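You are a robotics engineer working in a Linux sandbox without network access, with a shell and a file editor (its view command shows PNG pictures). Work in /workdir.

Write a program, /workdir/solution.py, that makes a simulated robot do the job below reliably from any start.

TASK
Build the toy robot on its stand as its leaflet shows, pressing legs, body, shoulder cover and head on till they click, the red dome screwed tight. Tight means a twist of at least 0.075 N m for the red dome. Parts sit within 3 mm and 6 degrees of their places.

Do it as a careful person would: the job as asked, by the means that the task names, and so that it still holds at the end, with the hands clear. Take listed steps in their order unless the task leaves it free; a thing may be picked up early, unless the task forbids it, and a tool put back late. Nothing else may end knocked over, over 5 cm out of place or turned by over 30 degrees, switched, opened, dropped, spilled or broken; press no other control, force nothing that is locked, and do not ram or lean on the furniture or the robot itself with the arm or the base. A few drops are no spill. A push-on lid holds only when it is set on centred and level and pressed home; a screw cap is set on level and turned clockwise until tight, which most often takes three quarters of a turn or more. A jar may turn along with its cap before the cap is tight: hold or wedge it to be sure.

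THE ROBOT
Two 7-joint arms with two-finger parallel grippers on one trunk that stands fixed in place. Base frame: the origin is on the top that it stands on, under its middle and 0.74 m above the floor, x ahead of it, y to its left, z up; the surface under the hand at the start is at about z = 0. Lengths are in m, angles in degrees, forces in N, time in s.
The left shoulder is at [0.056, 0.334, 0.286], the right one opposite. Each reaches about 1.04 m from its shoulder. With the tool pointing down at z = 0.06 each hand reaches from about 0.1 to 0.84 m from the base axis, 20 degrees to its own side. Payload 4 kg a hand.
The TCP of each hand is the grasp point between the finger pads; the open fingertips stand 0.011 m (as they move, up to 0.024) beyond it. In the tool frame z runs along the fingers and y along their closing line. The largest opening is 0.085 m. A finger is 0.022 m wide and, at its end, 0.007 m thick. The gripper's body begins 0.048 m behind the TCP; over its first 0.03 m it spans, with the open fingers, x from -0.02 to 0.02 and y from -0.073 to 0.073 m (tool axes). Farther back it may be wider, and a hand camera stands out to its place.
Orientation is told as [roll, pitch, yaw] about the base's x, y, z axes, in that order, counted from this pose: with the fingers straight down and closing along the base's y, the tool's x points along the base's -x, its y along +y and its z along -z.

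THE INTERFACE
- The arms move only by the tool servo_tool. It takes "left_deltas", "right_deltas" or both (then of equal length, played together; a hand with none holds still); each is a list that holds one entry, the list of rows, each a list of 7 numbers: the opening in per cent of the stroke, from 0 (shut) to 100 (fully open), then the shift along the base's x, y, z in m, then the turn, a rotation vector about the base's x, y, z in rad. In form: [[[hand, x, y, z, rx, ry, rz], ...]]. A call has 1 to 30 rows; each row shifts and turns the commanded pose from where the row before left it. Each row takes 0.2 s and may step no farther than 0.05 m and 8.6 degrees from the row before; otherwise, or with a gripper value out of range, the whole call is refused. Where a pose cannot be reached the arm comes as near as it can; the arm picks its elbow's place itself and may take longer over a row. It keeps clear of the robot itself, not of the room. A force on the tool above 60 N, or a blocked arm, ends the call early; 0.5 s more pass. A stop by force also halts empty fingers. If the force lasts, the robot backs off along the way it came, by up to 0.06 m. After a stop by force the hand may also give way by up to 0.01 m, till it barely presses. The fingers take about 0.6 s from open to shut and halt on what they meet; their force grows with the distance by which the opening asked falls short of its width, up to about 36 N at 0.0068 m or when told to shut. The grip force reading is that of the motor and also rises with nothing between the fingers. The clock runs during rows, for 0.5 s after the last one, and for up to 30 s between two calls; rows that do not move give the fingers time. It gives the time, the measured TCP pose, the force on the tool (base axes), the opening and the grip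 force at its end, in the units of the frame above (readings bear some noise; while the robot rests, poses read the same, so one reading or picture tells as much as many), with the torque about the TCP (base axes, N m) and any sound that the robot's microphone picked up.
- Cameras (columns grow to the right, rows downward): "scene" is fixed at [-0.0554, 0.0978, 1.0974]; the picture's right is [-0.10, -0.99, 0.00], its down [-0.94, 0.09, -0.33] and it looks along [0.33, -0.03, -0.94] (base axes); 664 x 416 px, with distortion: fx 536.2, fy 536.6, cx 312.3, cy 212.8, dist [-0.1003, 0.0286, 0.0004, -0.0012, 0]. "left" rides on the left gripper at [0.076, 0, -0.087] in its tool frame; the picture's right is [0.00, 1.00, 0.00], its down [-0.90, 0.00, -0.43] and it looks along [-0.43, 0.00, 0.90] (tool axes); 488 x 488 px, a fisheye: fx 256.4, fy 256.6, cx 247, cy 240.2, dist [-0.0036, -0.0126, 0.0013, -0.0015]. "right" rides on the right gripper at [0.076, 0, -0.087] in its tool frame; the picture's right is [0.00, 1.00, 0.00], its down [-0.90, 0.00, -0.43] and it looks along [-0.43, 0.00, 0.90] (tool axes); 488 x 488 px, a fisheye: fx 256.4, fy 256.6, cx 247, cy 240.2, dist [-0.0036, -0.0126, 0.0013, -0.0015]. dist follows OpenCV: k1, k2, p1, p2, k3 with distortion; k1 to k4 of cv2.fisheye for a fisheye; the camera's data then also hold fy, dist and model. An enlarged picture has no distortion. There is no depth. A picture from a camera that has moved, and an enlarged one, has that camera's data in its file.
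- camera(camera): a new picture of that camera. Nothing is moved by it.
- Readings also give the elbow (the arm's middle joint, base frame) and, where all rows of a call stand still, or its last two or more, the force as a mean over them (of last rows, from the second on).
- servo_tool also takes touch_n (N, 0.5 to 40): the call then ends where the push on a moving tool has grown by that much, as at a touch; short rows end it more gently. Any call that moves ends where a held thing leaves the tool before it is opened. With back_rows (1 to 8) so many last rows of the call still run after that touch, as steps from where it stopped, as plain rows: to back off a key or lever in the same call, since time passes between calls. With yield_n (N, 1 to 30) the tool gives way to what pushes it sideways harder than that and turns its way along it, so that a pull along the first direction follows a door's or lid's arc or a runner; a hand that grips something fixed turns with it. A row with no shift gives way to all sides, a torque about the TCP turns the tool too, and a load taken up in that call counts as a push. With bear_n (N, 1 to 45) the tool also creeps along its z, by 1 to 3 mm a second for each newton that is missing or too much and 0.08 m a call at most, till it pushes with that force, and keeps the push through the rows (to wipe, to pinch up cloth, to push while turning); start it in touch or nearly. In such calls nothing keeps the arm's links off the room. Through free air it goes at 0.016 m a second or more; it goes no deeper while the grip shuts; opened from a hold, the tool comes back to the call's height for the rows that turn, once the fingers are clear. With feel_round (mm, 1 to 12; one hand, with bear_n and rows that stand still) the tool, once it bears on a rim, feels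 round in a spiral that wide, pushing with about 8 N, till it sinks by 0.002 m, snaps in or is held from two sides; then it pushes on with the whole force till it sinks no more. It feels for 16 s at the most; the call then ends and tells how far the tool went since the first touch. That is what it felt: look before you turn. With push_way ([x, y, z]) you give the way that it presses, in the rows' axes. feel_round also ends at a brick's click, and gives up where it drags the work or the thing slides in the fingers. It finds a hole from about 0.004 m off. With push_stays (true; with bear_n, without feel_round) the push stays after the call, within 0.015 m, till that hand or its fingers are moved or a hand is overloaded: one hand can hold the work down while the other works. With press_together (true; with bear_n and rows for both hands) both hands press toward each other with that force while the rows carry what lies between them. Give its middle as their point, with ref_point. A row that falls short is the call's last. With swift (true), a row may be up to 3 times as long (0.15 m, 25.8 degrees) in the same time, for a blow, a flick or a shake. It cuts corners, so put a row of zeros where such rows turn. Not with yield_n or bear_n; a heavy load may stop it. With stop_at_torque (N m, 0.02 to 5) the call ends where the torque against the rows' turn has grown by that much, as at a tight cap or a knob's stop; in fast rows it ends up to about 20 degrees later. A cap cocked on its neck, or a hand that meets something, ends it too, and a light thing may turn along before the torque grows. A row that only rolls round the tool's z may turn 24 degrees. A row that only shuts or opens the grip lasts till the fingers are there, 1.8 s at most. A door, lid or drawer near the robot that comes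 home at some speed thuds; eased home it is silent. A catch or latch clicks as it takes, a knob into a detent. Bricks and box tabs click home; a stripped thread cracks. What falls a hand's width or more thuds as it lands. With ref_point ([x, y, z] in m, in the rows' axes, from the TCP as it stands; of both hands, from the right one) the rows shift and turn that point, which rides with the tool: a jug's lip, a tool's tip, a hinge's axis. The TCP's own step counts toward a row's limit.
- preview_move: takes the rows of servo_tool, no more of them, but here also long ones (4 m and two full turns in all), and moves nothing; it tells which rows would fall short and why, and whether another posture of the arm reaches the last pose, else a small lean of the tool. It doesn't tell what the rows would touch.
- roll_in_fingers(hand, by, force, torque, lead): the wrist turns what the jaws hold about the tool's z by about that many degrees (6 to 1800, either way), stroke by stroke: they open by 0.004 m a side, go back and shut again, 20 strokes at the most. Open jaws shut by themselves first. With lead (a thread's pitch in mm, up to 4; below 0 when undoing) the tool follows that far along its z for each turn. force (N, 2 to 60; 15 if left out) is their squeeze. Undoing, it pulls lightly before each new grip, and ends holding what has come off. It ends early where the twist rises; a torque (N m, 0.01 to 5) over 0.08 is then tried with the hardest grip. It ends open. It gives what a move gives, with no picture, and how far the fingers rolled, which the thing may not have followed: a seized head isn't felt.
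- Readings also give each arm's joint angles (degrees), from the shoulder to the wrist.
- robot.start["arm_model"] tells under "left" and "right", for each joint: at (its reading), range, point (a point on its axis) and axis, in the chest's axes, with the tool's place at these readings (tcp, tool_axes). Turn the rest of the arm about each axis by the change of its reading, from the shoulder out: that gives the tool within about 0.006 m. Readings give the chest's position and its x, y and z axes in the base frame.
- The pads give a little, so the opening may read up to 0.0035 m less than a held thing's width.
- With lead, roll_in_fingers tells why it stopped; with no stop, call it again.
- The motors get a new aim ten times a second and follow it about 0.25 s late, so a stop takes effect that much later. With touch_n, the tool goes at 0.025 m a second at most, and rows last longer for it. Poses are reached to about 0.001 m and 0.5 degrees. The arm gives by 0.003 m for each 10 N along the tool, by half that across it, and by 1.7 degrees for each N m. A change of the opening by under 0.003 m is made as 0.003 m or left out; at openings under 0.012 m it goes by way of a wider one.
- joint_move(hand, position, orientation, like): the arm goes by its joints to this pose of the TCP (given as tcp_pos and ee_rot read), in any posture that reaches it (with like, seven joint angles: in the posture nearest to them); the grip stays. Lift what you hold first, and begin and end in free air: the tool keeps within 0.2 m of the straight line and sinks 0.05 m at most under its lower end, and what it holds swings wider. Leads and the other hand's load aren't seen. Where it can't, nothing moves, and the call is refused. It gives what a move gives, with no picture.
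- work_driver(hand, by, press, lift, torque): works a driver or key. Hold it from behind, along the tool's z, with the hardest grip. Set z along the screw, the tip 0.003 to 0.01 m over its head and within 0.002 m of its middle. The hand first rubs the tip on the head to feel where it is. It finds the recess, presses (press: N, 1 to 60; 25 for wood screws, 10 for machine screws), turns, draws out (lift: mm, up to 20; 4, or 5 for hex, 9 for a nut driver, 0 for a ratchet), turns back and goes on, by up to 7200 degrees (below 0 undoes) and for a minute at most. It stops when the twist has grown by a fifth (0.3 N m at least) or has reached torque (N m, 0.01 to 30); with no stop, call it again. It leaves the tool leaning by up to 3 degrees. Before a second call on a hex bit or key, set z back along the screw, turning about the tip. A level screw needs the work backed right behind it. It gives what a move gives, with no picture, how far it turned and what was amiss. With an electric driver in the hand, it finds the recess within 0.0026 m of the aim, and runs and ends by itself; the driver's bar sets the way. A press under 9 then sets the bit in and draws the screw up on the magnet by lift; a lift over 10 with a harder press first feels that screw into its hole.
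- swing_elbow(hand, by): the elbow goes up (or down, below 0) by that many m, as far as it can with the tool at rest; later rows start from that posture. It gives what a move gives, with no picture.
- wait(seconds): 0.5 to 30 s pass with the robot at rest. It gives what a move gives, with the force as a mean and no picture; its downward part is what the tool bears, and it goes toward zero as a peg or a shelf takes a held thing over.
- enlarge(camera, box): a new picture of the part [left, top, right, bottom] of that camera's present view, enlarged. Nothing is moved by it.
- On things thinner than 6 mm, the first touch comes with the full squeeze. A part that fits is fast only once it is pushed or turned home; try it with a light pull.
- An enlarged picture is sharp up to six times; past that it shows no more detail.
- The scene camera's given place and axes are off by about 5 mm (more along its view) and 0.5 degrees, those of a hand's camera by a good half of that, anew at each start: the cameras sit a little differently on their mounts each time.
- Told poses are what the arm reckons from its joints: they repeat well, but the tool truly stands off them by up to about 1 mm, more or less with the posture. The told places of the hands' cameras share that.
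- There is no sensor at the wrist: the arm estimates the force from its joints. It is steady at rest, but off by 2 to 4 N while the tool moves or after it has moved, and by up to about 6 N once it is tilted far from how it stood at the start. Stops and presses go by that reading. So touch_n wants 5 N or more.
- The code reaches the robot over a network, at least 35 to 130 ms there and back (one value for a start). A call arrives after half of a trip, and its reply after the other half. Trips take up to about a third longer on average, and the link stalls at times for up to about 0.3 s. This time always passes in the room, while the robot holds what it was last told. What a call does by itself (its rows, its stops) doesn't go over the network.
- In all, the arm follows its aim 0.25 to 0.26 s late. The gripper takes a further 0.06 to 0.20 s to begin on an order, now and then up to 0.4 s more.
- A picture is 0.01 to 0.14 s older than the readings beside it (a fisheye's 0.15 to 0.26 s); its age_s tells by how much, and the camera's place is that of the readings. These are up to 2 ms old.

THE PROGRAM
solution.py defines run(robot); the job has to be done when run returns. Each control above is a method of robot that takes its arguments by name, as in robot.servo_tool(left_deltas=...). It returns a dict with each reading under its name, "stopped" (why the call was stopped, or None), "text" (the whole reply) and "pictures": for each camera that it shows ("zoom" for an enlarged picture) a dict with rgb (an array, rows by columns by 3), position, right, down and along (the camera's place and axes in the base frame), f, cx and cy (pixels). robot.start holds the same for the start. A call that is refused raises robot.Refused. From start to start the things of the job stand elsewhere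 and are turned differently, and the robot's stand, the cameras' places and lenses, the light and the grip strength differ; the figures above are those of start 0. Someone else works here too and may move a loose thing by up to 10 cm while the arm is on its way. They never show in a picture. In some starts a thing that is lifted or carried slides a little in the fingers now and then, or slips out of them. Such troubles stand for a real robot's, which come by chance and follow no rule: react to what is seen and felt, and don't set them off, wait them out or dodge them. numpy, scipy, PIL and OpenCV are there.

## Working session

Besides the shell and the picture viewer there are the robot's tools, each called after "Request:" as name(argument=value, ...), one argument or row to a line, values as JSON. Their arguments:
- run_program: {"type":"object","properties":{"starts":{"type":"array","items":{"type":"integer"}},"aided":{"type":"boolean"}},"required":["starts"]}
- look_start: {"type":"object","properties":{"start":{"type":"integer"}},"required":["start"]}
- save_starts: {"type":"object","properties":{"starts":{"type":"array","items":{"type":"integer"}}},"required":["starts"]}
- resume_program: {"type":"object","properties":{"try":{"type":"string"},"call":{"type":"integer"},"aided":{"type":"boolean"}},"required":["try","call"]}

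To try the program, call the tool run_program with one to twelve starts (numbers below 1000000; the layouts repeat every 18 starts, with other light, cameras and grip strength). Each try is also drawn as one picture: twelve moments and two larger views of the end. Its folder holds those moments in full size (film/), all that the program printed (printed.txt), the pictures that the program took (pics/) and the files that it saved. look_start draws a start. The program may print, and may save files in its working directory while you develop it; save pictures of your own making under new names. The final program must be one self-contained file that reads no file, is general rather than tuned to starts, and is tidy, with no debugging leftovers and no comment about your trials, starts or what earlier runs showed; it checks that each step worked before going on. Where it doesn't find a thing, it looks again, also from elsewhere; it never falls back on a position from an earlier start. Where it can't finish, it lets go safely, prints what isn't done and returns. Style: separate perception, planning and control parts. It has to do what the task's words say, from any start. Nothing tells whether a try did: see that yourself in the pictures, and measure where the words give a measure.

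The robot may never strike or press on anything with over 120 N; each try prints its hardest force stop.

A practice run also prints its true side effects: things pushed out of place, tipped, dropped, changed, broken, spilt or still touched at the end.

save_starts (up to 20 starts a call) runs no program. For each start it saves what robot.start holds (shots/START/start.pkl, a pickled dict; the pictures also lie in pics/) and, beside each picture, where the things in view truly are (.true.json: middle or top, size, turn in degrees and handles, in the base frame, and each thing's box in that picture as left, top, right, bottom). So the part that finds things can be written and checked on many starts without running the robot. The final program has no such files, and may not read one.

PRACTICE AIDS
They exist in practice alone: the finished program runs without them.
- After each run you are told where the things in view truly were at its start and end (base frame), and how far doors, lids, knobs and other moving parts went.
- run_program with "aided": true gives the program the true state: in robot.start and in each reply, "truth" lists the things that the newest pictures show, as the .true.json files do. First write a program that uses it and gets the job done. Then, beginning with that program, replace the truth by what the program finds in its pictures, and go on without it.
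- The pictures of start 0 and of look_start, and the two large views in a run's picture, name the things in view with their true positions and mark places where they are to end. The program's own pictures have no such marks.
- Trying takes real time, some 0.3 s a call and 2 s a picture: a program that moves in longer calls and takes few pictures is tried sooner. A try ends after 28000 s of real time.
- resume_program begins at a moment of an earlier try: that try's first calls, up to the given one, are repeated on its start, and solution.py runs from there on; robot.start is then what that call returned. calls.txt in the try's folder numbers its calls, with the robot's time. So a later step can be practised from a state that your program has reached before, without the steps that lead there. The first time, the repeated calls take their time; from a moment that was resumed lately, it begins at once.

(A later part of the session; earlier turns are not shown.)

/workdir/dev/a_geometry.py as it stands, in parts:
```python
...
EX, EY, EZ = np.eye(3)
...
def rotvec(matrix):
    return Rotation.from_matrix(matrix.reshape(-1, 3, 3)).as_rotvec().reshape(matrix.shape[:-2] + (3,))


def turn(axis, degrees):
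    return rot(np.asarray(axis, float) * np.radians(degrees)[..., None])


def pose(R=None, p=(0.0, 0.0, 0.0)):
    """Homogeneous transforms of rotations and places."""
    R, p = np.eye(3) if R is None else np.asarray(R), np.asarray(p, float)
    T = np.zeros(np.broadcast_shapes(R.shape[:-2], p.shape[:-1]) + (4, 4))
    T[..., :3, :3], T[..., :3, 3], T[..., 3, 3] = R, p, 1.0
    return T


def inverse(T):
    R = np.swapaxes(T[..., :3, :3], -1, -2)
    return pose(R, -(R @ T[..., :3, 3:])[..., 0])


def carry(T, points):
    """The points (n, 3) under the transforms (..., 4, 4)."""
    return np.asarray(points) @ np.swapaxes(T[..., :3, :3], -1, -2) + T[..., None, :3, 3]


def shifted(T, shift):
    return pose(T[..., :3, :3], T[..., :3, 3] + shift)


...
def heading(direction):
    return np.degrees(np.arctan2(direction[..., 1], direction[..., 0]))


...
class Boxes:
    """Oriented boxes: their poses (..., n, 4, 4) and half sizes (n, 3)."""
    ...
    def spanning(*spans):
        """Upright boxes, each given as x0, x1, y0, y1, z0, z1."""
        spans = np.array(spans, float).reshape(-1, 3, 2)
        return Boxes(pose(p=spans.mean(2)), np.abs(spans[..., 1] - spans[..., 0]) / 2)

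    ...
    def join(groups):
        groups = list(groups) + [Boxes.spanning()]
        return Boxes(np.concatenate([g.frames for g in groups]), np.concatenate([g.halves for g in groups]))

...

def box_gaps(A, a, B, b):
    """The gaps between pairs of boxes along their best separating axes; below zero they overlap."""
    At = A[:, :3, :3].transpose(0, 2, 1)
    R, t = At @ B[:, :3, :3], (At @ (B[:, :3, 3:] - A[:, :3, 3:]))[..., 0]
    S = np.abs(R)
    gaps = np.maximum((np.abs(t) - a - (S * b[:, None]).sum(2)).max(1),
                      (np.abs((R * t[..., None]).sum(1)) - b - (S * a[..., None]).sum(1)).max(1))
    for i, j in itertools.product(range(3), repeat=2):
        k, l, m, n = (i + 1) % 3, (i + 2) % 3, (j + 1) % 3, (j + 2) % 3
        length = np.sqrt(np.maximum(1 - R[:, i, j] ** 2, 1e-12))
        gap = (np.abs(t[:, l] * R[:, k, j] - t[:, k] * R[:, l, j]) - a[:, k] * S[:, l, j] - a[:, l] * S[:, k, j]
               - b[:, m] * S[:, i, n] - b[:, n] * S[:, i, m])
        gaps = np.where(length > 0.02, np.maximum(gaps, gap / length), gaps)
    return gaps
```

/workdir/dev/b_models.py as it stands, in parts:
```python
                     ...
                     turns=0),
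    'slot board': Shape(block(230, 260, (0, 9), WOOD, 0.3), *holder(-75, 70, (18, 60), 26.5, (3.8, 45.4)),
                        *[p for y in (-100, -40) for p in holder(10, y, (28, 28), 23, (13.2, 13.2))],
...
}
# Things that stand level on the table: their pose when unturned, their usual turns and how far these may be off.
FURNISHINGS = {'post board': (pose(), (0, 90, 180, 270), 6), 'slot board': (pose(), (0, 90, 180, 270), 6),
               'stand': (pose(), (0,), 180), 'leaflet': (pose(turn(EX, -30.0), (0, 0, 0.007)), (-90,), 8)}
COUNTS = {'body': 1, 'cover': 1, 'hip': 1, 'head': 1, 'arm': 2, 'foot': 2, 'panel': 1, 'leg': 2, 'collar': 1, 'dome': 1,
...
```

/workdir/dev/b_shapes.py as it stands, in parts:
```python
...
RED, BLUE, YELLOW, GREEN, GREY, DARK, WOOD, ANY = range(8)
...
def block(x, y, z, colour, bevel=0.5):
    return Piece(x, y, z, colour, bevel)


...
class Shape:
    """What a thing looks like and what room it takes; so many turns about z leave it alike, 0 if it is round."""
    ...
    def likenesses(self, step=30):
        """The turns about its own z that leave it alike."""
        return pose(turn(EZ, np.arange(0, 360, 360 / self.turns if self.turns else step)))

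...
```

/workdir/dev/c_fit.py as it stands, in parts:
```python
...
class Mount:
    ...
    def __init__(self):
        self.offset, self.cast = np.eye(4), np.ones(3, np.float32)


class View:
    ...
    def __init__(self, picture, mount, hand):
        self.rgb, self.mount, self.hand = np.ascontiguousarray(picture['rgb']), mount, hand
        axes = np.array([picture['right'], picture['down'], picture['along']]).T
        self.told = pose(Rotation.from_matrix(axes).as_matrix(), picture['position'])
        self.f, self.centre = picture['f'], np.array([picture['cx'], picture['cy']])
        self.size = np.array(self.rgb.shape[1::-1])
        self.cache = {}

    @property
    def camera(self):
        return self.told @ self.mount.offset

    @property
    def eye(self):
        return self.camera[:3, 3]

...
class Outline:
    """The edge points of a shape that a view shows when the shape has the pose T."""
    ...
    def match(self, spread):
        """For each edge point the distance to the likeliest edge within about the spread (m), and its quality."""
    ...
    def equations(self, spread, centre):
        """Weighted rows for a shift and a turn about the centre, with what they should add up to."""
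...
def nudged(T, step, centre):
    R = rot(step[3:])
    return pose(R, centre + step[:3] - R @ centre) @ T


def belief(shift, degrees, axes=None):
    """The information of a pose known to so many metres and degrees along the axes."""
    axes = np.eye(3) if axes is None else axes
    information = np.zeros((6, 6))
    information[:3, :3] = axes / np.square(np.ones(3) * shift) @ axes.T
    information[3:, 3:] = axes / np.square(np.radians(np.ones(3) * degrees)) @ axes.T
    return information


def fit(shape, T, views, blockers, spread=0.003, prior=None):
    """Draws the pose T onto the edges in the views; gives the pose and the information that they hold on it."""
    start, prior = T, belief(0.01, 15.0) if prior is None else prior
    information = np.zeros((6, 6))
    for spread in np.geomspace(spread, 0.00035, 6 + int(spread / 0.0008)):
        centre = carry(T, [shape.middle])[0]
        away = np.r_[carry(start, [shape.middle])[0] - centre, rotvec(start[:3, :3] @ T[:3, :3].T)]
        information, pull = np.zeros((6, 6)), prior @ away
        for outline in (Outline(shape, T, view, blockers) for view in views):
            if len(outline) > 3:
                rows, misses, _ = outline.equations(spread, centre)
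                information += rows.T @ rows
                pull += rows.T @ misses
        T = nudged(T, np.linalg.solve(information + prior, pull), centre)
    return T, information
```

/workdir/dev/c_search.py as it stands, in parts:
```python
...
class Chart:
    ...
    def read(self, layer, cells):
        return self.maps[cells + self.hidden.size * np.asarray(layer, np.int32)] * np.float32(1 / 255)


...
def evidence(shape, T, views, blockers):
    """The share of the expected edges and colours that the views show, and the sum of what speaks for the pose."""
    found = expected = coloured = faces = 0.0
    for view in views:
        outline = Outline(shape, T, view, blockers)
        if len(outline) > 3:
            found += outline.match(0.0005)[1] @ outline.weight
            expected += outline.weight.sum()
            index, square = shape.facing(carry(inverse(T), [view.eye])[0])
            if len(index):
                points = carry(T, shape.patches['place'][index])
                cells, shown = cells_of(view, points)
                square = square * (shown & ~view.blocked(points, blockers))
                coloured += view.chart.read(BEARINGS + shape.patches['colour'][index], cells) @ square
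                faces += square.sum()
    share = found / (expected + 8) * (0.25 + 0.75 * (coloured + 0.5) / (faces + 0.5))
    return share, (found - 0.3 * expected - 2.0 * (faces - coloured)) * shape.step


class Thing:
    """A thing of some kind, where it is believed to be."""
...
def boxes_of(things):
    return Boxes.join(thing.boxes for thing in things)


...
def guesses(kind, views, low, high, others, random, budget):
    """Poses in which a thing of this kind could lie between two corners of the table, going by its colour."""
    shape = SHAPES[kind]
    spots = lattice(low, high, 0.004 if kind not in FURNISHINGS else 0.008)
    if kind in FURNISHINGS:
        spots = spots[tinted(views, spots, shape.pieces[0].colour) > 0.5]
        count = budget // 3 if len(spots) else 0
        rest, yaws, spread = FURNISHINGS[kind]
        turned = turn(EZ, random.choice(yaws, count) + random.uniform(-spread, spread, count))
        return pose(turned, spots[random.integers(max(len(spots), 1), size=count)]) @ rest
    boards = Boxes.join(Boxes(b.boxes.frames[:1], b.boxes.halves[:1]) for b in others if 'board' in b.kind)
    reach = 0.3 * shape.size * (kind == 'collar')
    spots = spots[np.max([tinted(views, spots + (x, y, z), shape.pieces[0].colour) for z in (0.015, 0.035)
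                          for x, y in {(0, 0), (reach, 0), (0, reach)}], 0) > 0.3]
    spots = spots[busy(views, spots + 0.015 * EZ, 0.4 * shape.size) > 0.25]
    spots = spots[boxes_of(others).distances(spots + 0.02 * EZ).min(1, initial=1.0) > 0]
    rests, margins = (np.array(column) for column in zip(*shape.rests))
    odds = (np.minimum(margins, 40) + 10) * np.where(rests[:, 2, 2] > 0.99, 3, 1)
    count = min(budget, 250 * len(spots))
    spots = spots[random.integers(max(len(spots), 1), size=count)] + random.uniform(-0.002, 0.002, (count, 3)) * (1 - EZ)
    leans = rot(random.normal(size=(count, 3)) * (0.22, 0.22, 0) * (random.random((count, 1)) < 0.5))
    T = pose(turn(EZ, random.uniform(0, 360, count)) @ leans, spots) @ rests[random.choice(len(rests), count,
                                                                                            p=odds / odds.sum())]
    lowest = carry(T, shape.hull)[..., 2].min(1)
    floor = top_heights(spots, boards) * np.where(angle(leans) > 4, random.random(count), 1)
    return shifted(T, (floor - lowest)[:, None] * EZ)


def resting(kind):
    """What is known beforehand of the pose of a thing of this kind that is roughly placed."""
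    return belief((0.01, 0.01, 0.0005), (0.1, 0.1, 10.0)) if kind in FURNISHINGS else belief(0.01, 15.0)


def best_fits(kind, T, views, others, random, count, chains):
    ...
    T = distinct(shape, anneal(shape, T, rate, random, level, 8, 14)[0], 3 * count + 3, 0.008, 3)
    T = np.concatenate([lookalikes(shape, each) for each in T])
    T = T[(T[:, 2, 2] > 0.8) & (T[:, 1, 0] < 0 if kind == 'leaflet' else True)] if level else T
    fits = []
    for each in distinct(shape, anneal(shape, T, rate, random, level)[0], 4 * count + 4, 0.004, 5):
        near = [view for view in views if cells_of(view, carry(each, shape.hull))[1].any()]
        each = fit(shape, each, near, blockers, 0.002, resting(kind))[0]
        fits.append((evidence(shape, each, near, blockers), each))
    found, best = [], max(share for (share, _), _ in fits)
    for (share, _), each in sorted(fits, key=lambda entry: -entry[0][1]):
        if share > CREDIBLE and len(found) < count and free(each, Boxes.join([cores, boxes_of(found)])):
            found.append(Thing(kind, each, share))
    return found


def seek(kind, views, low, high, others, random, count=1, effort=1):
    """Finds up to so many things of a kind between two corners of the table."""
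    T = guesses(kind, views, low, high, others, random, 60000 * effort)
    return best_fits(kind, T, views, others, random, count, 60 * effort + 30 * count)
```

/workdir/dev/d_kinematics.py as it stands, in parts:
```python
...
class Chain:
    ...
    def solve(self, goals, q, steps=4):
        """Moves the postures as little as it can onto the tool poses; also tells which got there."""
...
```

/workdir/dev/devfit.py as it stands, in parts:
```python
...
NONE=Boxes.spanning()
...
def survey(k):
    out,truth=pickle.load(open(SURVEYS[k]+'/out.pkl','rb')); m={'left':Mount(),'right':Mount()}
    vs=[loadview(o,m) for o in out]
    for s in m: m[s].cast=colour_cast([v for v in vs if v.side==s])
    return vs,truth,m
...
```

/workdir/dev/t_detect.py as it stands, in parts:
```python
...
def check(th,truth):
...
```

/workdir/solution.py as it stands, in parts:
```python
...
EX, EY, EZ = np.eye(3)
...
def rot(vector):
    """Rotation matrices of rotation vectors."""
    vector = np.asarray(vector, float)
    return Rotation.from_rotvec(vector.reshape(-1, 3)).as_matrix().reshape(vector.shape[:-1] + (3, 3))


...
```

View /workdir/pics/m.png

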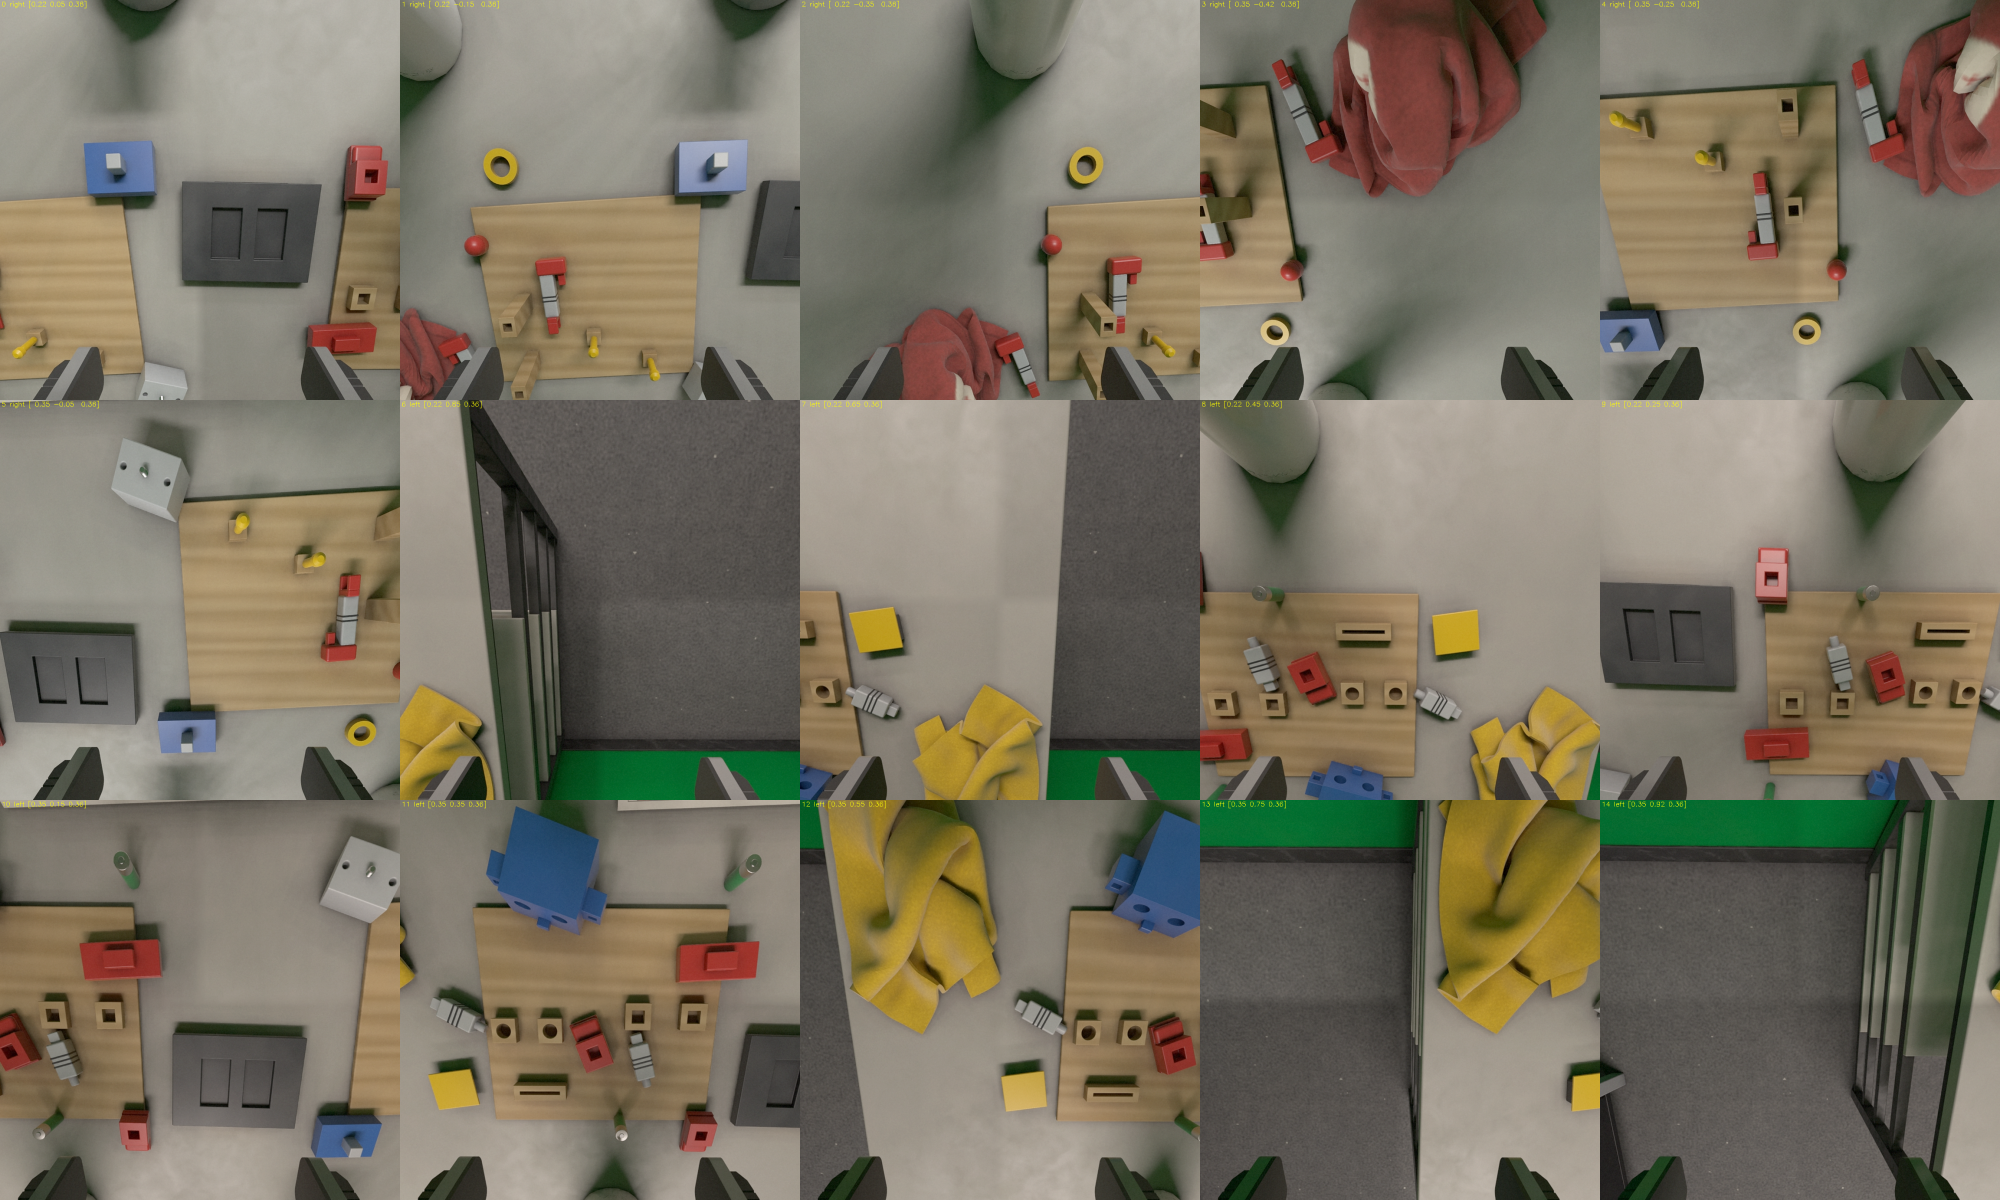

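```bash
cd /workdir/dev; python3 - <<'E'
s=open('c_fit.py').read()
s=s.replace("""        self.size = np.array(self.rgb.shape[1::-1])
        self.cache = {}
""","""        self.size = np.array(self.rgb.shape[1::-1])
        self.sag, self.cache = np.zeros(3), {}
""").replace("""        return self.told @ self.mount.offset
""","""        return shifted(self.told @ self.mount.offset, self.sag)
""")
open('c_fit.py','w').write(s)
s=open('c_search.py').read()
s+='''

def calibrate(things, views, spreads):
    """Moves the cameras on their mounts, and the things with them, until all views agree."""
    mounts = list(dict.fromkeys(view.mount for view in views))
    starts, blocks = [thing.pose for thing in things], np.arange(6 * (len(mounts) + len(things))).reshape(-1, 6)
    sags = blocks.size + np.arange(3 * len(views)).reshape(-1, 3)
    for spread in spreads:
        normal, pull = np.zeros((blocks.size + sags.size,) * 2), np.zeros(blocks.size + sags.size)

        def add(columns, information, wish):
            normal[np.ix_(columns, columns)] += information
            pull[columns] += wish

        for columns, mount in zip(blocks, mounts):
            prior = belief(0.003, 0.4)
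            add(columns, prior, -prior @ np.r_[mount.offset[:3, 3], rotvec(mount.offset[:3, :3])])
        for columns, view in zip(sags, views):
            add(columns, np.eye(3) / 0.0004 ** 2, -view.sag / 0.0004 ** 2)
        for columns, thing, start in zip(blocks[len(mounts):], things, starts):
            add(columns, resting(thing.kind), resting(thing.kind) @ step_between(thing.pose, start, thing.middle))
            blockers = boxes_of(other for other in things if other is not thing)
            for view, sag in zip(views, sags):
                outline = Outline(thing.shape, thing.pose, view, blockers)
                if len(outline) > 3:
                    rows, misses, _ = outline.equations(spread, thing.middle)
                    shifts, R = -rows[:, :3], view.camera[:3, :3]
                    rows = np.c_[shifts @ R, np.cross(outline.points - view.eye, shifts) @ R, rows, shifts]
                    add(np.r_[blocks[mounts.index(view.mount)], columns, sag], rows.T @ rows, rows.T @ misses)
        steps = np.linalg.solve(normal, pull)
        for step, mount in zip(steps[blocks], mounts):
            mount.offset = mount.offset @ pose(rot(step[3:]), step[:3])
        for step, thing in zip(steps[blocks[len(mounts):]], things):
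            thing.pose = nudged(thing.pose, step, thing.middle)
        for step, view in zip(steps[sags], views):
            view.sag = view.sag + step
'''
open('c_search.py','w').write(s)
s=open('c_fit.py').read()
s=s.replace('''def belief(shift''','''def step_between(T, goal, centre):
    """The shift and the turn about the centre that take the pose T to the goal."""
    move = goal @ inverse(T)
    return np.r_[carry(move, [centre])[0] - centre, rotvec(move[:3, :3])]


def belief(shift''').replace('''        away = np.r_[carry(start, [shape.middle])[0] - centre, rotvec(start[:3, :3] @ T[:3, :3].T)]
        information, pull = np.zeros((6, 6)), prior @ away
''','''        information, pull = np.zeros((6, 6)), prior @ step_between(T, start, centre)
''')
open('c_fit.py','w').write(s)
E
cat > t_cal.py <<'E'
exec(open('/workdir/dev/t_detect.py').read().split("if __name__")[0])
CREDIBLE=0.05
for st in map(int,sys.argv[1:]):
    vs,truth,m=survey(st); rnd=np.random.default_rng(1); things=[]; t0=time.time()
    for kind in ('post board','slot board','stand'):
        things+=seek(kind,vs,(0.1,-0.4),(0.5,0.9),things,rnd)
    t1=time.time(); s0=[round(x.share,2) for x in things]
    calibrate(things,vs,np.geomspace(0.008,0.0004,12))
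    for x in things: x.share=evidence(x.shape,x.pose,vs,NONE)[0]
    print(st,f'{t1-t0:.0f}s {time.time()-t1:.0f}s',np.array(s0),[check(x,truth) for x in things],*[np.r_[x.pose[:3,3]*1000,heading(x.pose[:3,0])].round(1) for x in things],'\n    ',*[np.r_[o.offset[:3,3]*1000,np.degrees(rotvec(o.offset[:3,:3]))] for o in m.values()],np.abs([v.sag for v in vs]).max(0)*1000,[t['centre'] for t in truth if t['name']=='robot stand'],flush=True)
    pickle.dump(([(x.kind,x.pose,x.share) for x in things],{k:o.offset for k,o in m.items()},[v.sag for v in vs]),open(f'/tmp/cal{st}.pkl','wb'))
E
(python3 t_cal.py 0 1 2 3 4 5 24 25 26 > /tmp/a.txt &  python3 t_cal.py 27 28 29 30 31 32 33 34 35 > /tmp/b.txt; wait); cat /tmp/a.txt /tmp/b.txt
```

```text
0 6s 1s [0.26 0.24 0.29] ['post board:0.42', 'slot board:0.55', 'stand:0.67'] [ 337.  -161.9   -0.4    3.1] [325.1 345.5  -1.1  -0. ] [258.7 104.   -0.8 -91.4] 
     [ 3.09 -2.42 -0.73  0.09  0.22 -0.2 ] [-0.7  -6.65 -6.18 -1.37 -0.04  0.07] [0.37 0.84 1.55] [[0.259, 0.104, 0.009]]
1 4s 1s [0.19 0.11 0.11] ['post board:0.33', 'slot board:0.16', 'stand:0.06!!(d364 t0 y-156)'] [ 325.4  305.7    0.5 -180. ] [324.1 766.6   1.8   0.2] [495.3 874.5  -1.4  83.8] 
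     [ 1.15 -6.71  3.13 -0.73  0.19 -0.19] [ 0.98 -0.17  1.84  0.15  0.26 -0.29] [0.39 1.27 1.95] [[0.332, 0.549, 0.009]]
2 4s 1s [0.21 0.32 0.26] ['post board:0.46', 'slot board:0.53', 'stand:0.61!!(d3 t0 y180)'] [324.7 303.9  -2.3   0. ] [324.5 795.1  -2.9   0. ] [324.8 539.4  -2.4  80.5] 
     [ 1.99  2.21 -2.77  0.03  0.05  0.06] [-5.42  0.01  3.06  0.16  0.7   0.27] [0.4  0.73 0.43] [[0.325, 0.54, 0.009]]
3 5s 1s [0.25 0.19 0.42] ['post board:0.29', 'slot board:0.26', 'stand:0.63'] [326.2 795.1  -0.5 180. ] [325.9 304.9  -1.2  -0. ] [231.4 546.9  -1.5 -18.7] 
     [ 2.17 -2.75  0.65 -0.11 -0.23 -0.11] [-0.34  0.76 -0.74  0.04  0.05  0.08] [1.29 0.57 2.98] [[0.231, 0.547, 0.009]]
4 5s 1s [0.3  0.06 0.29] ['post board:0.51', 'slot board:0.07', 'stand:0.61!!(d2 t0 y-180)'] [ 324.6 -194.2    0.9   -0.1] [489.5 540.8  -1.  -89.5] [253.2  54.7   1.3  73.3] 
     [-1.35  1.58 -3.38 -0.19  0.27  0.28] [ 5.08 -1.78  1.93 -0.23 -0.1  -0.03] [0.32 0.69 0.86] [[0.253, 0.053, 0.009]]
5 4s 1s [0.27 0.32 0.37] ['post board:0.46', 'slot board:0.54', 'stand:0.61'] [325.2 304.3  -2.7   0. ] [324.7 794.9  -2.8   0. ] [220.9 545.7  -2.3  49.9] 
     [-1.57  2.03 -0.03  0.05  0.01 -0.14] [-2.93  0.92  1.14  0.12  0.64  0.32] [0.2  0.72 0.6 ] [[0.221, 0.546, 0.009]]
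24 5s 1s [0.25 0.25 0.36] ['post board:0.43', 'slot board:0.43', 'stand:0.61'] [ 274.2 -145.9    0.9   -0. ] [260.9 344.5   0.7   0.7] [212.5 103.6   1.3 158.1] 
     [-0.08  0.82  0.58  0.2   0.3   0.07] [-1.37  1.33  5.48  0.1  -0.19  0.01] [0.46 0.98 0.32] [[0.213, 0.104, 0.009]]
25 5s 1s [0.25 0.4  0.44] ['post board:0.36', 'slot board:0.52', 'stand:0.62'] [274.7 255.3  -0.6  -0. ] [274.6 745.8  -2.   -0. ] [234.4 500.4  -1.2 -90. ] 
     [ 1.82  0.46 -0.42  0.04  0.01  0.04] [-1.09  0.78  2.02  0.17  0.19 -0.37] [0.18 0.55 0.74] [[0.235, 0.5, 0.009]]
26 5s 1s [0.31 0.32 0.47] ['post board:0.46', 'slot board:0.52', 'stand:0.62'] [276.1 254.3   0.7   1.4] [273.9 745.9   0.4   0. ] [285.7 489.9   1.1  11.3] 
     [ 1.94 -0.36 -0.85  0.09 -0.23 -0.16] [-1.64  0.01 -0.61 -0.29  0.32 -0.34] [0.34 0.68 0.31] [[0.286, 0.49, 0.009]]
27 6s 1s [0.15 0.18 0.31] ['post board:0.34', 'slot board:0.26', 'stand:0.67!!(d3 t0 y-180)'] [ 325.2  296.7   -3.  -180. ] [ 325.3 -194.6   -2.8 -180. ] [271.2  67.1  -2.7  96. ] 
     [ 3.26  3.59  2.34  0.07 -0.21  0.22] [-2.64 -0.8  -0.12 -0.26  0.23  0.06] [0.43 0.83 0.69] [[0.271, 0.066, 0.009]]
28 5s 1s [0.19 0.24 0.35] ['post board:0.48', 'slot board:0.49', 'stand:0.66'] [ 328.8 -197.6   -0.3    0.4] [322.3 284.6  -0.6  -3.5] [292.3  40.    0.  -95.8] 
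     [-0.81 -1.61  0.82  0.07 -0.12 -0.03] [0.1  2.38 0.55 0.01 0.25 0.13] [0.99 1.44 0.29] [[0.292, 0.04, 0.009]]
29 4s 1s [0.15 0.14 0.32] ['post board:0.38', 'slot board:0.27', 'stand:0.60'] [ 324.2  795.3   -0.5 -179.9] [325.3 304.4  -0.2   0.1] [328.7 543.3   0.2  11.7] 
     [ 2.08  5.58  0.41  0.17 -0.07  0.15] [ 0.68 -1.21  0.48 -0.04 -0.05 -0.33] [0.52 1.2  1.03] [[0.329, 0.544, 0.009]]
30 5s 1s [0.23 0.25 0.37] ['post board:0.49', 'slot board:0.58', 'stand:0.62'] [323.8 305.6  -1.2   0.1] [322.8 796.9  -1.3   0.1] [ 361.   551.1   -0.6 -152.4] 
     [-0.01 -2.44 -3.73 -0.09 -0.12 -0.03] [-3.54  0.31  0.65  0.48  0.08 -0.15] [0.32 1.1  0.34] [[0.362, 0.55, 0.009]]
31 5s 1s [0.29 0.3  0.35] ['post board:0.43', 'slot board:0.53', 'stand:0.66!!(d1 t0 y180)'] [ 324.5 -194.6    0.3   -0. ] [324.5 296.4   0.3   0. ] [284.6  50.9   0.5  90. ] 
     [ 0.11 -0.97  0.42 -0.06  0.32  0.26] [ 3.17  0.32 -0.53 -0.12 -0.06  0.08] [0.4  0.74 0.6 ] [[0.285, 0.05, 0.009]]
32 5s 1s [0.24 0.26 0.29] ['post board:0.47', 'slot board:0.47', 'stand:0.61'] [ 274.7 -245.9    1.8   -0.1] [271.3 225.6   0.6   0.7] [228.5 -10.6   1.9 -23.9] 
     [ 1.16  0.55 -1.11  0.16 -0.04 -0.24] [-3.74  0.64 -0.11  0.07 -0.17 -0.24] [0.59 1.14 0.53] [[0.229, -0.01, 0.009]]
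33 4s 1s [0.21 0.15 0.32] ['post board:0.38', 'slot board:0.23', 'stand:0.67'] [323.9 802.9  -3.6 179.5] [ 339.6  309.3   -2.2 -178.9] [226.5 537.   -3.   11.5] 
     [ 0.01 -3.65 -5.84 -0.45 -0.21 -0.01] [-1.9  -1.35  2.69  0.04  0.01 -0.1 ] [1.68 1.26 2.34] [[0.228, 0.537, 0.009]]
34 5s 1s [0.26 0.16 0.4 ] ['post board:0.38', 'slot board:0.25', 'stand:0.64'] [276.1 744.8   2.2 180. ] [288.1 253.1   2.8  -1. ] [299.7 516.1   2.7 171.4] 
     [-2.4   0.84  0.94  0.15 -0.09  0.  ] [ 2.45  3.67 -3.16  0.38 -0.19  0.26] [0.58 0.77 0.66] [[0.299, 0.517, 0.009]]
35 5s 1s [0.21 0.29 0.27] ['post board:0.44', 'slot board:0.51', 'stand:0.63!!(d1 t0 y180)'] [ 274.7 -246.8   -0.2   -0.1] [275.3 244.2  -2.4  -0.1] [225.8  19.8  -0.8 -84.2] 
     [-0.15  0.53  0.23 -0.11 -0.15  0.26] [ 3.48  0.34 -2.26  0.12  0.2   0.42] [0.82 2.15 0.57] [[0.226, 0.021, 0.009]]
```

```bash
cd /workdir/dev; python3 - <<'E'
s=open('b_models.py').read()
s=s.replace("""    'slot board': Shape(""","""    'board': Shape(block(230, 260, (0, 9), WOOD, 0.3), step=4.0, turns=2),
    'slot board': Shape(""")
s=s.replace("""FURNISHINGS = {'post board': (pose(), (0, 90, 180, 270), 6), 'slot board': (pose(), (0, 90, 180, 270), 6),
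               'stand': (pose(), (0,), 180), 'leaflet': (pose(turn(EX, -30.0), (0, 0, 0.007)), (-90,), 8)}""",
"""FURNISHINGS = {'board': (pose(), (0, 90), 8), 'post board': None, 'slot board': None, 'stand': (pose(), (0,), 180),
               'leaflet': (pose(turn(EX, -30.0), (0, 0, 0.007)), (-90,), 8)}""")
open('b_models.py','w').write(s)
s=open('c_search.py').read()
s=s.replace("belief((0.01, 0.01, 0.0005), (0.1, 0.1, 10.0))","belief((0.01, 0.01, 1e-6), (1e-4, 1e-4, 10.0))")
s=s.replace("""    found, best = [], max(share for (share, _), _ in fits)
""","""    found = []
""").replace("if share > CREDIBLE and len(found)","if len(found)")
s+='''

def find_furnishings(views, random):
    """The two boards and the stand between them; the cameras are calibrated on them."""
    plates = seek('board', views, (0.15, -0.4), (0.45, 0.95), [], random, 2)
    calibrate(plates, views, np.geomspace(0.012, 0.0006, 12))
    options = [[max((Thing(kind, plate.pose @ flip) for flip in plate.shape.likenesses()),
                    key=lambda board: evidence(board.shape, board.pose, views, NOTHING)[1])
                for kind, plate in zip(('post board', 'slot board'), order)] for order in (plates, plates[::-1])]
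    things = max(options, key=lambda boards: sum(evidence(b.shape, b.pose, views, NOTHING)[1] for b in boards))
    calibrate(things, views, np.geomspace(0.003, 0.0006, 4))
    low, high = np.sort([plate.middle for plate in plates], 0)
    things += seek('stand', views, low - (0.2, 0, 0), high + (0.2, 0, 0), things, random)
    calibrate(things, views, np.geomspace(0.002, 0.0004, 4))
    return things
'''
open('c_search.py','w').write(s)
s=open('a_geometry.py').read()
s=s.replace('''def box_gaps(''','''NOTHING = Boxes.spanning()


def box_gaps(''').replace("[Boxes.spanning()]","[NOTHING]")
open('a_geometry.py','w').write(s)
s=open('t_cal.py').read()
a=s.index("    for kind in"); b=s.index("    for x in things")
s=s[:a]+"    things=find_furnishings(vs,rnd); t1=time.time(); s0=[]\n"+s[b:]
s=s.replace("[check(x,truth) for x in things]","' '.join(check(x,truth) for x in things)").replace(",np.array(s0)","")
open('t_cal.py','w').write(s)
E
(python3 t_cal.py 0 1 2 3 4 5 24 25 26 > /tmp/a.txt &  python3 t_cal.py 27 28 29 30 31 32 33 34 35 > /tmp/b.txt; wait); cat /tmp/a.txt /tmp/b.txt
```

```text
0 5s 0s post board:0.42 slot board:0.55 stand:0.64 [ 337.1 -161.9    0.     3.1] [325.2 345.4  -0.   -0. ] [258.7 103.9  -0.  -91.4] 
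     [ 3.22 -2.25 -1.71  0.07  0.2  -0.21] [-0.93 -6.64 -6.45 -1.4  -0.02  0.1 ] [0.23 0.89 1.66] [[0.259, 0.104, 0.009]]
1 4s 0s post board:0.46 slot board:0.52 stand:0.61 [324.4 305.4   0.    0.1] [323.  796.3  -0.    0.2] [ 330.7  550.4    0.  -119.6] 
     [ 2.74 -1.87  1.08  0.11  0.01 -0.27] [-0.32  0.58  2.66  0.31  0.44 -0.41] [0.15 0.82 0.38] [[0.332, 0.549, 0.009]]
2 4s 0s post board:0.46 slot board:0.52 stand:0.61 [324.7 303.9   0.    0. ] [324.5 795.   -0.    0. ] [324.8 539.4   0.  -99.5] 
     [ 1.81  3.1  -5.23  0.05  0.08  0.07] [-5.57  0.33  1.13  0.1   0.72  0.26] [0.4  0.74 0.35] [[0.325, 0.54, 0.009]]
3 4s 0s post board:0.42 slot board:0.55 stand:0.61 [325.7 304.7   0.    0. ] [325.4 795.6  -0.    0. ] [231.1 546.7  -0.  -18.5] 
     [ 1.87 -1.26 -1.91  0.06 -0.17 -0.12] [-1.22  0.6  -1.52 -0.03  0.16  0.04] [0.47 0.91 1.25] [[0.231, 0.547, 0.009]]
4 4s 0s post board:0.50 slot board:0.07 stand:0.64 [ 324.5 -194.7   -0.    -0. ] [461.9 541.    0.  -89.4] [ 252.5   54.     0.  -106.5] 
     [ 1.39  3.59 -3.63 -0.06 -0.08  0.13] [ 4.19 -2.23  2.84 -0.23 -0.01 -0.13] [0.41 1.08 0.51] [[0.253, 0.053, 0.009]]
5 4s 0s post board:0.45 slot board:0.54 stand:0.60 [325.2 304.2  -0.    0.1] [324.8 794.9  -0.    0. ] [220.8 545.7   0.   49.9] 
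     [-1.46  2.86 -2.59  0.05 -0.01 -0.14] [-2.68  1.37 -1.    0.08  0.6   0.29] [0.21 0.79 0.74] [[0.221, 0.546, 0.009]]
24 4s 0s post board:0.43 slot board:0.42 stand:0.61 [ 274.2 -145.9   -0.     0. ] [260.9 344.5  -0.    0.7] [212.4 103.6   0.  158.1] 
     [-0.01  0.48  1.39  0.19  0.29  0.07] [-1.69  0.73  6.33  0.05 -0.14  0.01] [0.48 1.03 0.27] [[0.213, 0.104, 0.009]]
25 4s 0s post board:0.40 slot board:0.52 stand:0.61 [274.7 255.3   0.   -0. ] [274.6 745.9  -0.   -0. ] [234.4 500.6   0.  -90. ] 
     [ 1.79  0.31 -1.97 -0.06  0.02  0.03] [-2.84 -1.48  1.66 -0.17  0.27 -0.38] [0.18 0.88 0.33] [[0.235, 0.5, 0.009]]
26 4s 0s post board:0.46 slot board:0.51 stand:0.61 [276.1 254.3   0.    1.4] [273.9 745.9  -0.    0. ] [285.7 490.    0.   11.3] 
     [ 1.76 -0.64 -0.28  0.08 -0.21 -0.15] [-1.76 -0.25 -0.03 -0.3   0.35 -0.37] [0.28 0.65 0.21] [[0.286, 0.49, 0.009]]
27 4s 0s post board:0.09 slot board:0.52 stand:0.11!!(d322 t0 y174) [461.6 555.8  -0.   90.1] [325.  297.    0.    0.1] [496.3 296.3   0.   90.3] 
     [ 2.14  5.01 -0.63  0.13 -0.11  0.21] [ 0.29  0.12 -4.58 -0.21 -0.07 -0.06] [0.5  1.2  1.61] [[0.271, 0.066, 0.009]]
28 4s 0s post board:0.22 slot board:0.49 stand:0.61 [ 343.8 -212.    -0.    90.4] [322.3 284.3   0.   -3.5] [292.3  39.7   0.  -95.8] 
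     [-0.71 -1.59  0.33  0.05 -0.13 -0.03] [-0.31  2.88 -0.19  0.07  0.34  0.15] [1.19 1.16 0.93] [[0.292, 0.04, 0.009]]
29 4s 0s post board:0.43 slot board:0.58 stand:0.59 [324.8 304.5  -0.    0.1] [324.1 795.4  -0.    0.1] [328.5 543.4   0.   11.6] 
     [ 2.38  5.69  0.    0.12 -0.12  0.17] [-3.36  0.66 -0.85  0.17  0.48 -0.26] [0.37 1.19 0.32] [[0.329, 0.544, 0.009]]
30 4s 0s post board:0.49 slot board:0.58 stand:0.60 [323.9 305.6  -0.    0.1] [322.8 796.9  -0.    0.1] [ 361.1  551.     0.  -152.4] 
     [-0.1  -1.99 -4.81 -0.08 -0.1  -0.03] [-3.65  0.69 -0.3   0.48  0.09 -0.14] [0.33 1.12 0.33] [[0.362, 0.55, 0.009]]
31 4s 0s post board:0.42 slot board:0.52 stand:0.65!!(d1 t0 y180) [ 324.4 -194.7   -0.     0. ] [324.5 296.2  -0.   -0. ] [284.6  50.8   0.   90. ] 
     [ 0.24 -1.17  0.7  -0.07  0.3   0.27] [ 3.04 -0.07 -0.3  -0.16 -0.06  0.07] [0.44 0.77 0.69] [[0.285, 0.05, 0.009]]
32 5s 0s post board:0.46 slot board:0.47 stand:0.60 [ 274.7 -246.     0.    -0.1] [271.3 225.7  -0.    0.7] [228.4 -10.8   0.  -23.9] 
     [ 1.55  0.21 -0.51  0.13 -0.1  -0.3 ] [-4.02 -0.14  1.35  0.03 -0.13 -0.22] [0.54 1.26 0.38] [[0.229, -0.01, 0.009]]
33 4s 0s post board:0.43 slot board:0.54 stand:0.65 [338.1 309.4  -0.    1.2] [324.1 802.9  -0.   -0.5] [226.3 537.2   0.   11.5] 
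     [-0.69 -1.24 -9.66 -0.23 -0.08  0.03] [-6.97 -0.1   0.48  0.38  0.63  0.07] [0.75 1.28 0.95] [[0.228, 0.537, 0.009]]
34 4s 0s post board:0.18 slot board:0.56 stand:0.58 [275.4 238.4  -0.  -90.8] [276.1 744.7  -0.    0.2] [300.6 516.1   0.  171.6] 
     [-2.42  1.65  3.46  0.26 -0.08 -0.18] [ 1.3   3.24  0.01  0.17 -0.02  0.19] [1.37 0.5  0.94] [[0.299, 0.517, 0.009]]
35 4s 0s post board:0.43 slot board:0.50 stand:0.59 [ 274.6 -246.7    0.    -0.1] [275.3 244.   -0.   -0.1] [225.9  19.7   0.   95.8] 
     [ 0.9   1.37 -1.81 -0.09 -0.3   0.2 ] [ 2.9   1.12 -2.74  0.2   0.27  0.45] [0.74 2.17 0.21] [[0.226, 0.021, 0.009]]
```

```bash
cd /workdir/dev; python3 - <<'E'
s=open('b_models.py').read()
s=s.replace("'board': (pose(), (0, 90), 8)","'board': (pose(), 0, 10)").replace("(pose(), (0,), 180)","(pose(), 0, 180)").replace("(-90,), 8)","-90, 8)").replace("their usual turns and how far these may be off","their usual turn and how far that may be off")
open('b_models.py','w').write(s)
s=open('c_fit.py').read()
s=s.replace("self.sag, self.cache = np.zeros(3), {}","self.sag, self.cache = np.eye(4), {}").replace("shifted(self.told @ self.mount.offset, self.sag)","self.told @ self.mount.offset @ self.sag")
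s=s.replace("self.offset, self.cast = np.eye(4), np.ones(3, np.float32)","self.offset, self.doubt, self.cast = np.eye(4), 0.004, np.ones(3, np.float32)")
open('c_fit.py','w').write(s)
s=open('c_search.py').read()
s=s.replace("outline.match(0.0005)[1]","outline.match(view.mount.doubt)[1]")
s=s.replace("""        rest, yaws, spread = FURNISHINGS[kind]
        turned = turn(EZ, random.choice(yaws, count) + random.uniform(-spread, spread, count))""","""        rest, yaw, spread = FURNISHINGS[kind]
        turned = turn(EZ, yaw + random.uniform(-spread, spread, count))""")
a=s.index("def calibrate"); b=s.index("def find_furnishings")
s=s[:a]+'''def calibrate(things, views, spreads):
    """Moves the cameras on their mounts, and the things with them, until all views agree."""
    mounts, starts = list(dict.fromkeys(view.mount for view in views)), [thing.pose for thing in things]
    unknowns = mounts + views + things
    columns = dict(zip(unknowns, np.arange(6 * len(unknowns)).reshape(-1, 6)))
    for spread in spreads:
        normal, pull = np.zeros((6 * len(unknowns),) * 2), np.zeros(6 * len(unknowns))
        priors = ([(belief(0.0025, 0.3), mount.offset, np.eye(4), np.zeros(3)) for mount in mounts]
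                  + [(belief(0.0004, 0.05), view.sag, np.eye(4), np.zeros(3)) for view in views]
                  + [(resting(thing.kind), thing.pose, start, thing.middle) for thing, start in zip(things, starts)])
        for own, (prior, now, expected, centre) in zip(columns.values(), priors):
            normal[np.ix_(own, own)], pull[own] = prior, prior @ step_between(now, expected, centre)
        for thing in things:
            blockers = boxes_of(other for other in things if other is not thing)
            for outline in (Outline(thing.shape, thing.pose, view, blockers) for view in views):
                if len(outline) > 3:
                    view, (rows, misses, _) = outline.view, outline.equations(spread, thing.middle)
                    R = view.camera[:3, :3]
                    lens = -np.c_[rows[:, :3] @ R, np.cross(outline.points - view.eye, rows[:, :3]) @ R]
                    rows, own = np.c_[lens, lens, rows], np.r_[columns[view.mount], columns[view], columns[thing]]
                    normal[np.ix_(own, own)] += rows.T @ rows
                    pull[own] += rows.T @ misses
        steps = dict(zip(unknowns, np.linalg.solve(normal, pull).reshape(-1, 6)))
        for mount in mounts:
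            mount.offset, mount.doubt = mount.offset @ nudged(np.eye(4), steps[mount], np.zeros(3)), 0.0005
        for view in views:
            view.sag = view.sag @ nudged(np.eye(4), steps[view], np.zeros(3))
        for thing in things:
            thing.pose = nudged(thing.pose, steps[thing], thing.middle)


'''+s[b:]
open('c_search.py','w').write(s)
s=open('t_cal.py').read()
s=s.replace("np.abs([v.sag for v in vs]).max(0)*1000","np.abs([np.r_[v.sag[:3,3]*1000,np.degrees(rotvec(v.sag[:3,:3]))] for v in vs]).max(0)").replace(",[t['centre'] for t in truth if t['name']=='robot stand']","")
open('t_cal.py','w').write(s)
E
(python3 t_cal.py 0 1 2 3 4 5 24 25 26 > /tmp/a.txt &  python3 t_cal.py 27 28 29 30 31 32 33 34 35 > /tmp/b.txt; wait); cat /tmp/a.txt /tmp/b.txt
```

```text
0 5s 0s post board:0.42 slot board:0.55 stand:0.65 [ 337.2 -161.7    0.     3. ] [325.2 345.6  -0.   -0. ] [258.8 104.1  -0.  -91.4] 
     [ 3.21 -2.14 -1.71  0.08  0.2  -0.22] [-0.65 -6.51 -6.29 -1.38 -0.07  0.11] [0.66 0.69 1.43 0.04 0.17 0.04]
1 4s 0s post board:0.41 slot board:0.18 stand:0.60 [324.7 305.3  -0.    0.1] [338.1 781.2   0.  -89.8] [ 330.8  550.2    0.  -119.6] 
     [ 2.56 -2.4   1.7   0.03  0.02 -0.29] [-0.05 -0.17  2.86  0.18  0.39 -0.37] [0.63 0.21 1.45 0.02 0.09 0.05]
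2 4s 0s post board:0.46 slot board:0.52 stand:0.61 [324.7 304.    0.    0. ] [324.6 795.1  -0.    0. ] [324.8 539.5   0.  -99.5] 
     [ 1.84  3.11 -5.26  0.05  0.07  0.07] [-4.12 -0.3   0.81  0.02  0.52  0.23] [0.37 0.33 0.4  0.03 0.05 0.03]
3 4s 0s post board:0.42 slot board:0.55 stand:0.61 [325.7 304.9   0.    0. ] [325.5 795.8  -0.    0. ] [231.  546.9   0.  -18.6] 
     [ 1.78 -1.32 -1.98  0.05 -0.16 -0.11] [-1.11  0.64 -1.34 -0.02  0.15  0.02] [0.47 0.26 1.21 0.03 0.06 0.07]
4 4s 0s post board:0.51 slot board:0.46 stand:0.64 [ 324.5 -195.1   -0.     0.1] [323.8 295.4  -0.    0. ] [ 252.4   53.6    0.  -106.5] 
     [ 1.08  3.25 -5.37 -0.15 -0.04  0.19] [ 4.24 -2.09  2.77 -0.21 -0.01 -0.18] [1.02 0.3  0.51 0.05 0.08 0.07]
5 4s 0s post board:0.45 slot board:0.54 stand:0.61 [325.2 304.2  -0.    0. ] [325.  794.9  -0.   -0. ] [220.9 545.7   0.   49.9] 
     [-1.49  2.9  -2.64  0.06 -0.01 -0.12] [-0.4   0.76 -0.54  0.03  0.31  0.21] [0.49 0.16 0.77 0.04 0.06 0.05]
24 4s 0s post board:0.43 slot board:0.43 stand:0.61 [ 274.2 -145.9    0.     0.1] [261.  344.7   0.    0.7] [212.3 103.7   0.  158.1] 
     [-0.05  0.57  1.28  0.2   0.29  0.09] [-1.65  0.65  6.2   0.04 -0.14 -0.02] [0.74 0.29 0.41 0.04 0.08 0.07]
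25 4s 0s post board:0.41 slot board:0.52 stand:0.61 [274.7 255.4   0.    0. ] [274.6 746.1  -0.   -0. ] [234.4 500.8   0.  -90. ] 
     [ 1.74  0.32 -2.03 -0.06  0.02  0.04] [-2.22 -1.25  1.29 -0.14  0.18 -0.39] [0.63 0.29 0.3  0.03 0.06 0.04]
26 4s 0s post board:0.46 slot board:0.52 stand:0.62 [276.1 254.3   0.    1.4] [273.9 746.   -0.    0. ] [285.6 490.    0.   11.3] 
     [ 1.76 -0.54 -0.34  0.09 -0.21 -0.15] [-1.42 -0.08 -0.21 -0.27  0.3  -0.37] [0.5  0.23 0.22 0.02 0.07 0.05]
27 5s 0s post board:0.41 slot board:0.53 stand:0.66!!(d1 t0 y-180) [ 325.4 -194.6    0.    -0. ] [325.2 296.4  -0.    0. ] [271.2  67.1   0.   96. ] 
     [ 3.11  4.56 -0.38  0.08 -0.22  0.23] [-2.68 -0.08 -2.8  -0.27  0.19  0.05] [0.74 0.39 0.51 0.03 0.08 0.03]
28 4s 0s post board:0.48 slot board:0.49 stand:0.66 [ 328.9 -197.6   -0.     0.4] [322.3 284.6   0.   -3.5] [292.3  40.1   0.  -95.8] 
     [-0.68 -1.58  0.29  0.05 -0.14 -0.01] [ 0.21  2.24  0.18 -0.02  0.24  0.11] [0.98 0.46 0.48 0.08 0.08 0.06]
29 4s 0s post board:0.43 slot board:0.58 stand:0.60 [324.8 304.5  -0.    0.1] [324.2 795.5  -0.    0.1] [328.5 543.5   0.   11.6] 
     [ 2.39  5.74 -0.06  0.13 -0.12  0.17] [-2.44 -0.56 -1.   -0.01  0.36 -0.23] [0.85 0.34 0.35 0.03 0.08 0.05]
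30 4s 0s post board:0.50 slot board:0.58 stand:0.60 [323.9 305.5  -0.    0.1] [322.8 797.   -0.    0.1] [ 361.3  551.1    0.  -152.3] 
     [-0.2  -1.87 -4.85 -0.06 -0.08 -0.04] [-3.35  0.1  -0.17  0.4   0.05 -0.15] [0.77 0.26 0.61 0.03 0.1  0.06]
31 4s 0s post board:0.42 slot board:0.53 stand:0.65 [ 324.6 -194.8   -0.     0. ] [324.5 296.1  -0.   -0. ] [284.6  50.7   0.  -90. ] 
     [ 0.27 -1.1   0.66 -0.08  0.3   0.26] [ 2.98 -0.18 -0.29 -0.17 -0.07  0.05] [0.57 0.5  0.56 0.07 0.05 0.03]
32 4s 0s post board:0.45 slot board:0.47 stand:0.61 [ 274.8 -246.3    0.    -0. ] [271.3 225.5  -0.    0.7] [228.3 -11.1   0.  -23.8] 
     [ 1.33  0.27 -0.57  0.14 -0.06 -0.28] [-4.53 -0.19  1.32  0.03 -0.15 -0.26] [1.17 0.28 0.39 0.05 0.11 0.06]
33 4s 0s post board:0.43 slot board:0.55 stand:0.65 [338.7 309.4  -0.    1.2] [324.2 803.   -0.   -0.5] [226.6 537.2   0.   11.5] 
     [-0.67 -1.4  -9.79 -0.25 -0.08 -0.02] [-4.78  0.59  1.1   0.26  0.38 -0.15] [0.85 0.7  0.55 0.11 0.13 0.09]
34 4s 0s post board:0.43 slot board:0.56 stand:0.63 [288.  253.2   0.   -1. ] [275.9 745.1  -0.   -0. ] [299.5 516.4   0.  171.4] 
     [-2.47  0.79  3.28  0.26 -0.09  0.02] [ 1.18 -1.88 -0.63 -0.27 -0.04  0.11] [0.53 0.39 0.37 0.05 0.09 0.04]
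35 4s 0s post board:0.45 slot board:0.51 stand:0.61 [ 274.9 -245.9    0.    -0. ] [275.4 244.7  -0.   -0.1] [225.9  20.5   0.   95.9] 
     [ 0.91  1.31 -1.7  -0.1  -0.31  0.21] [ 3.96  0.46 -2.68  0.11  0.23  0.4 ] [0.51 0.52 0.22 0.06 0.19 0.09]
```

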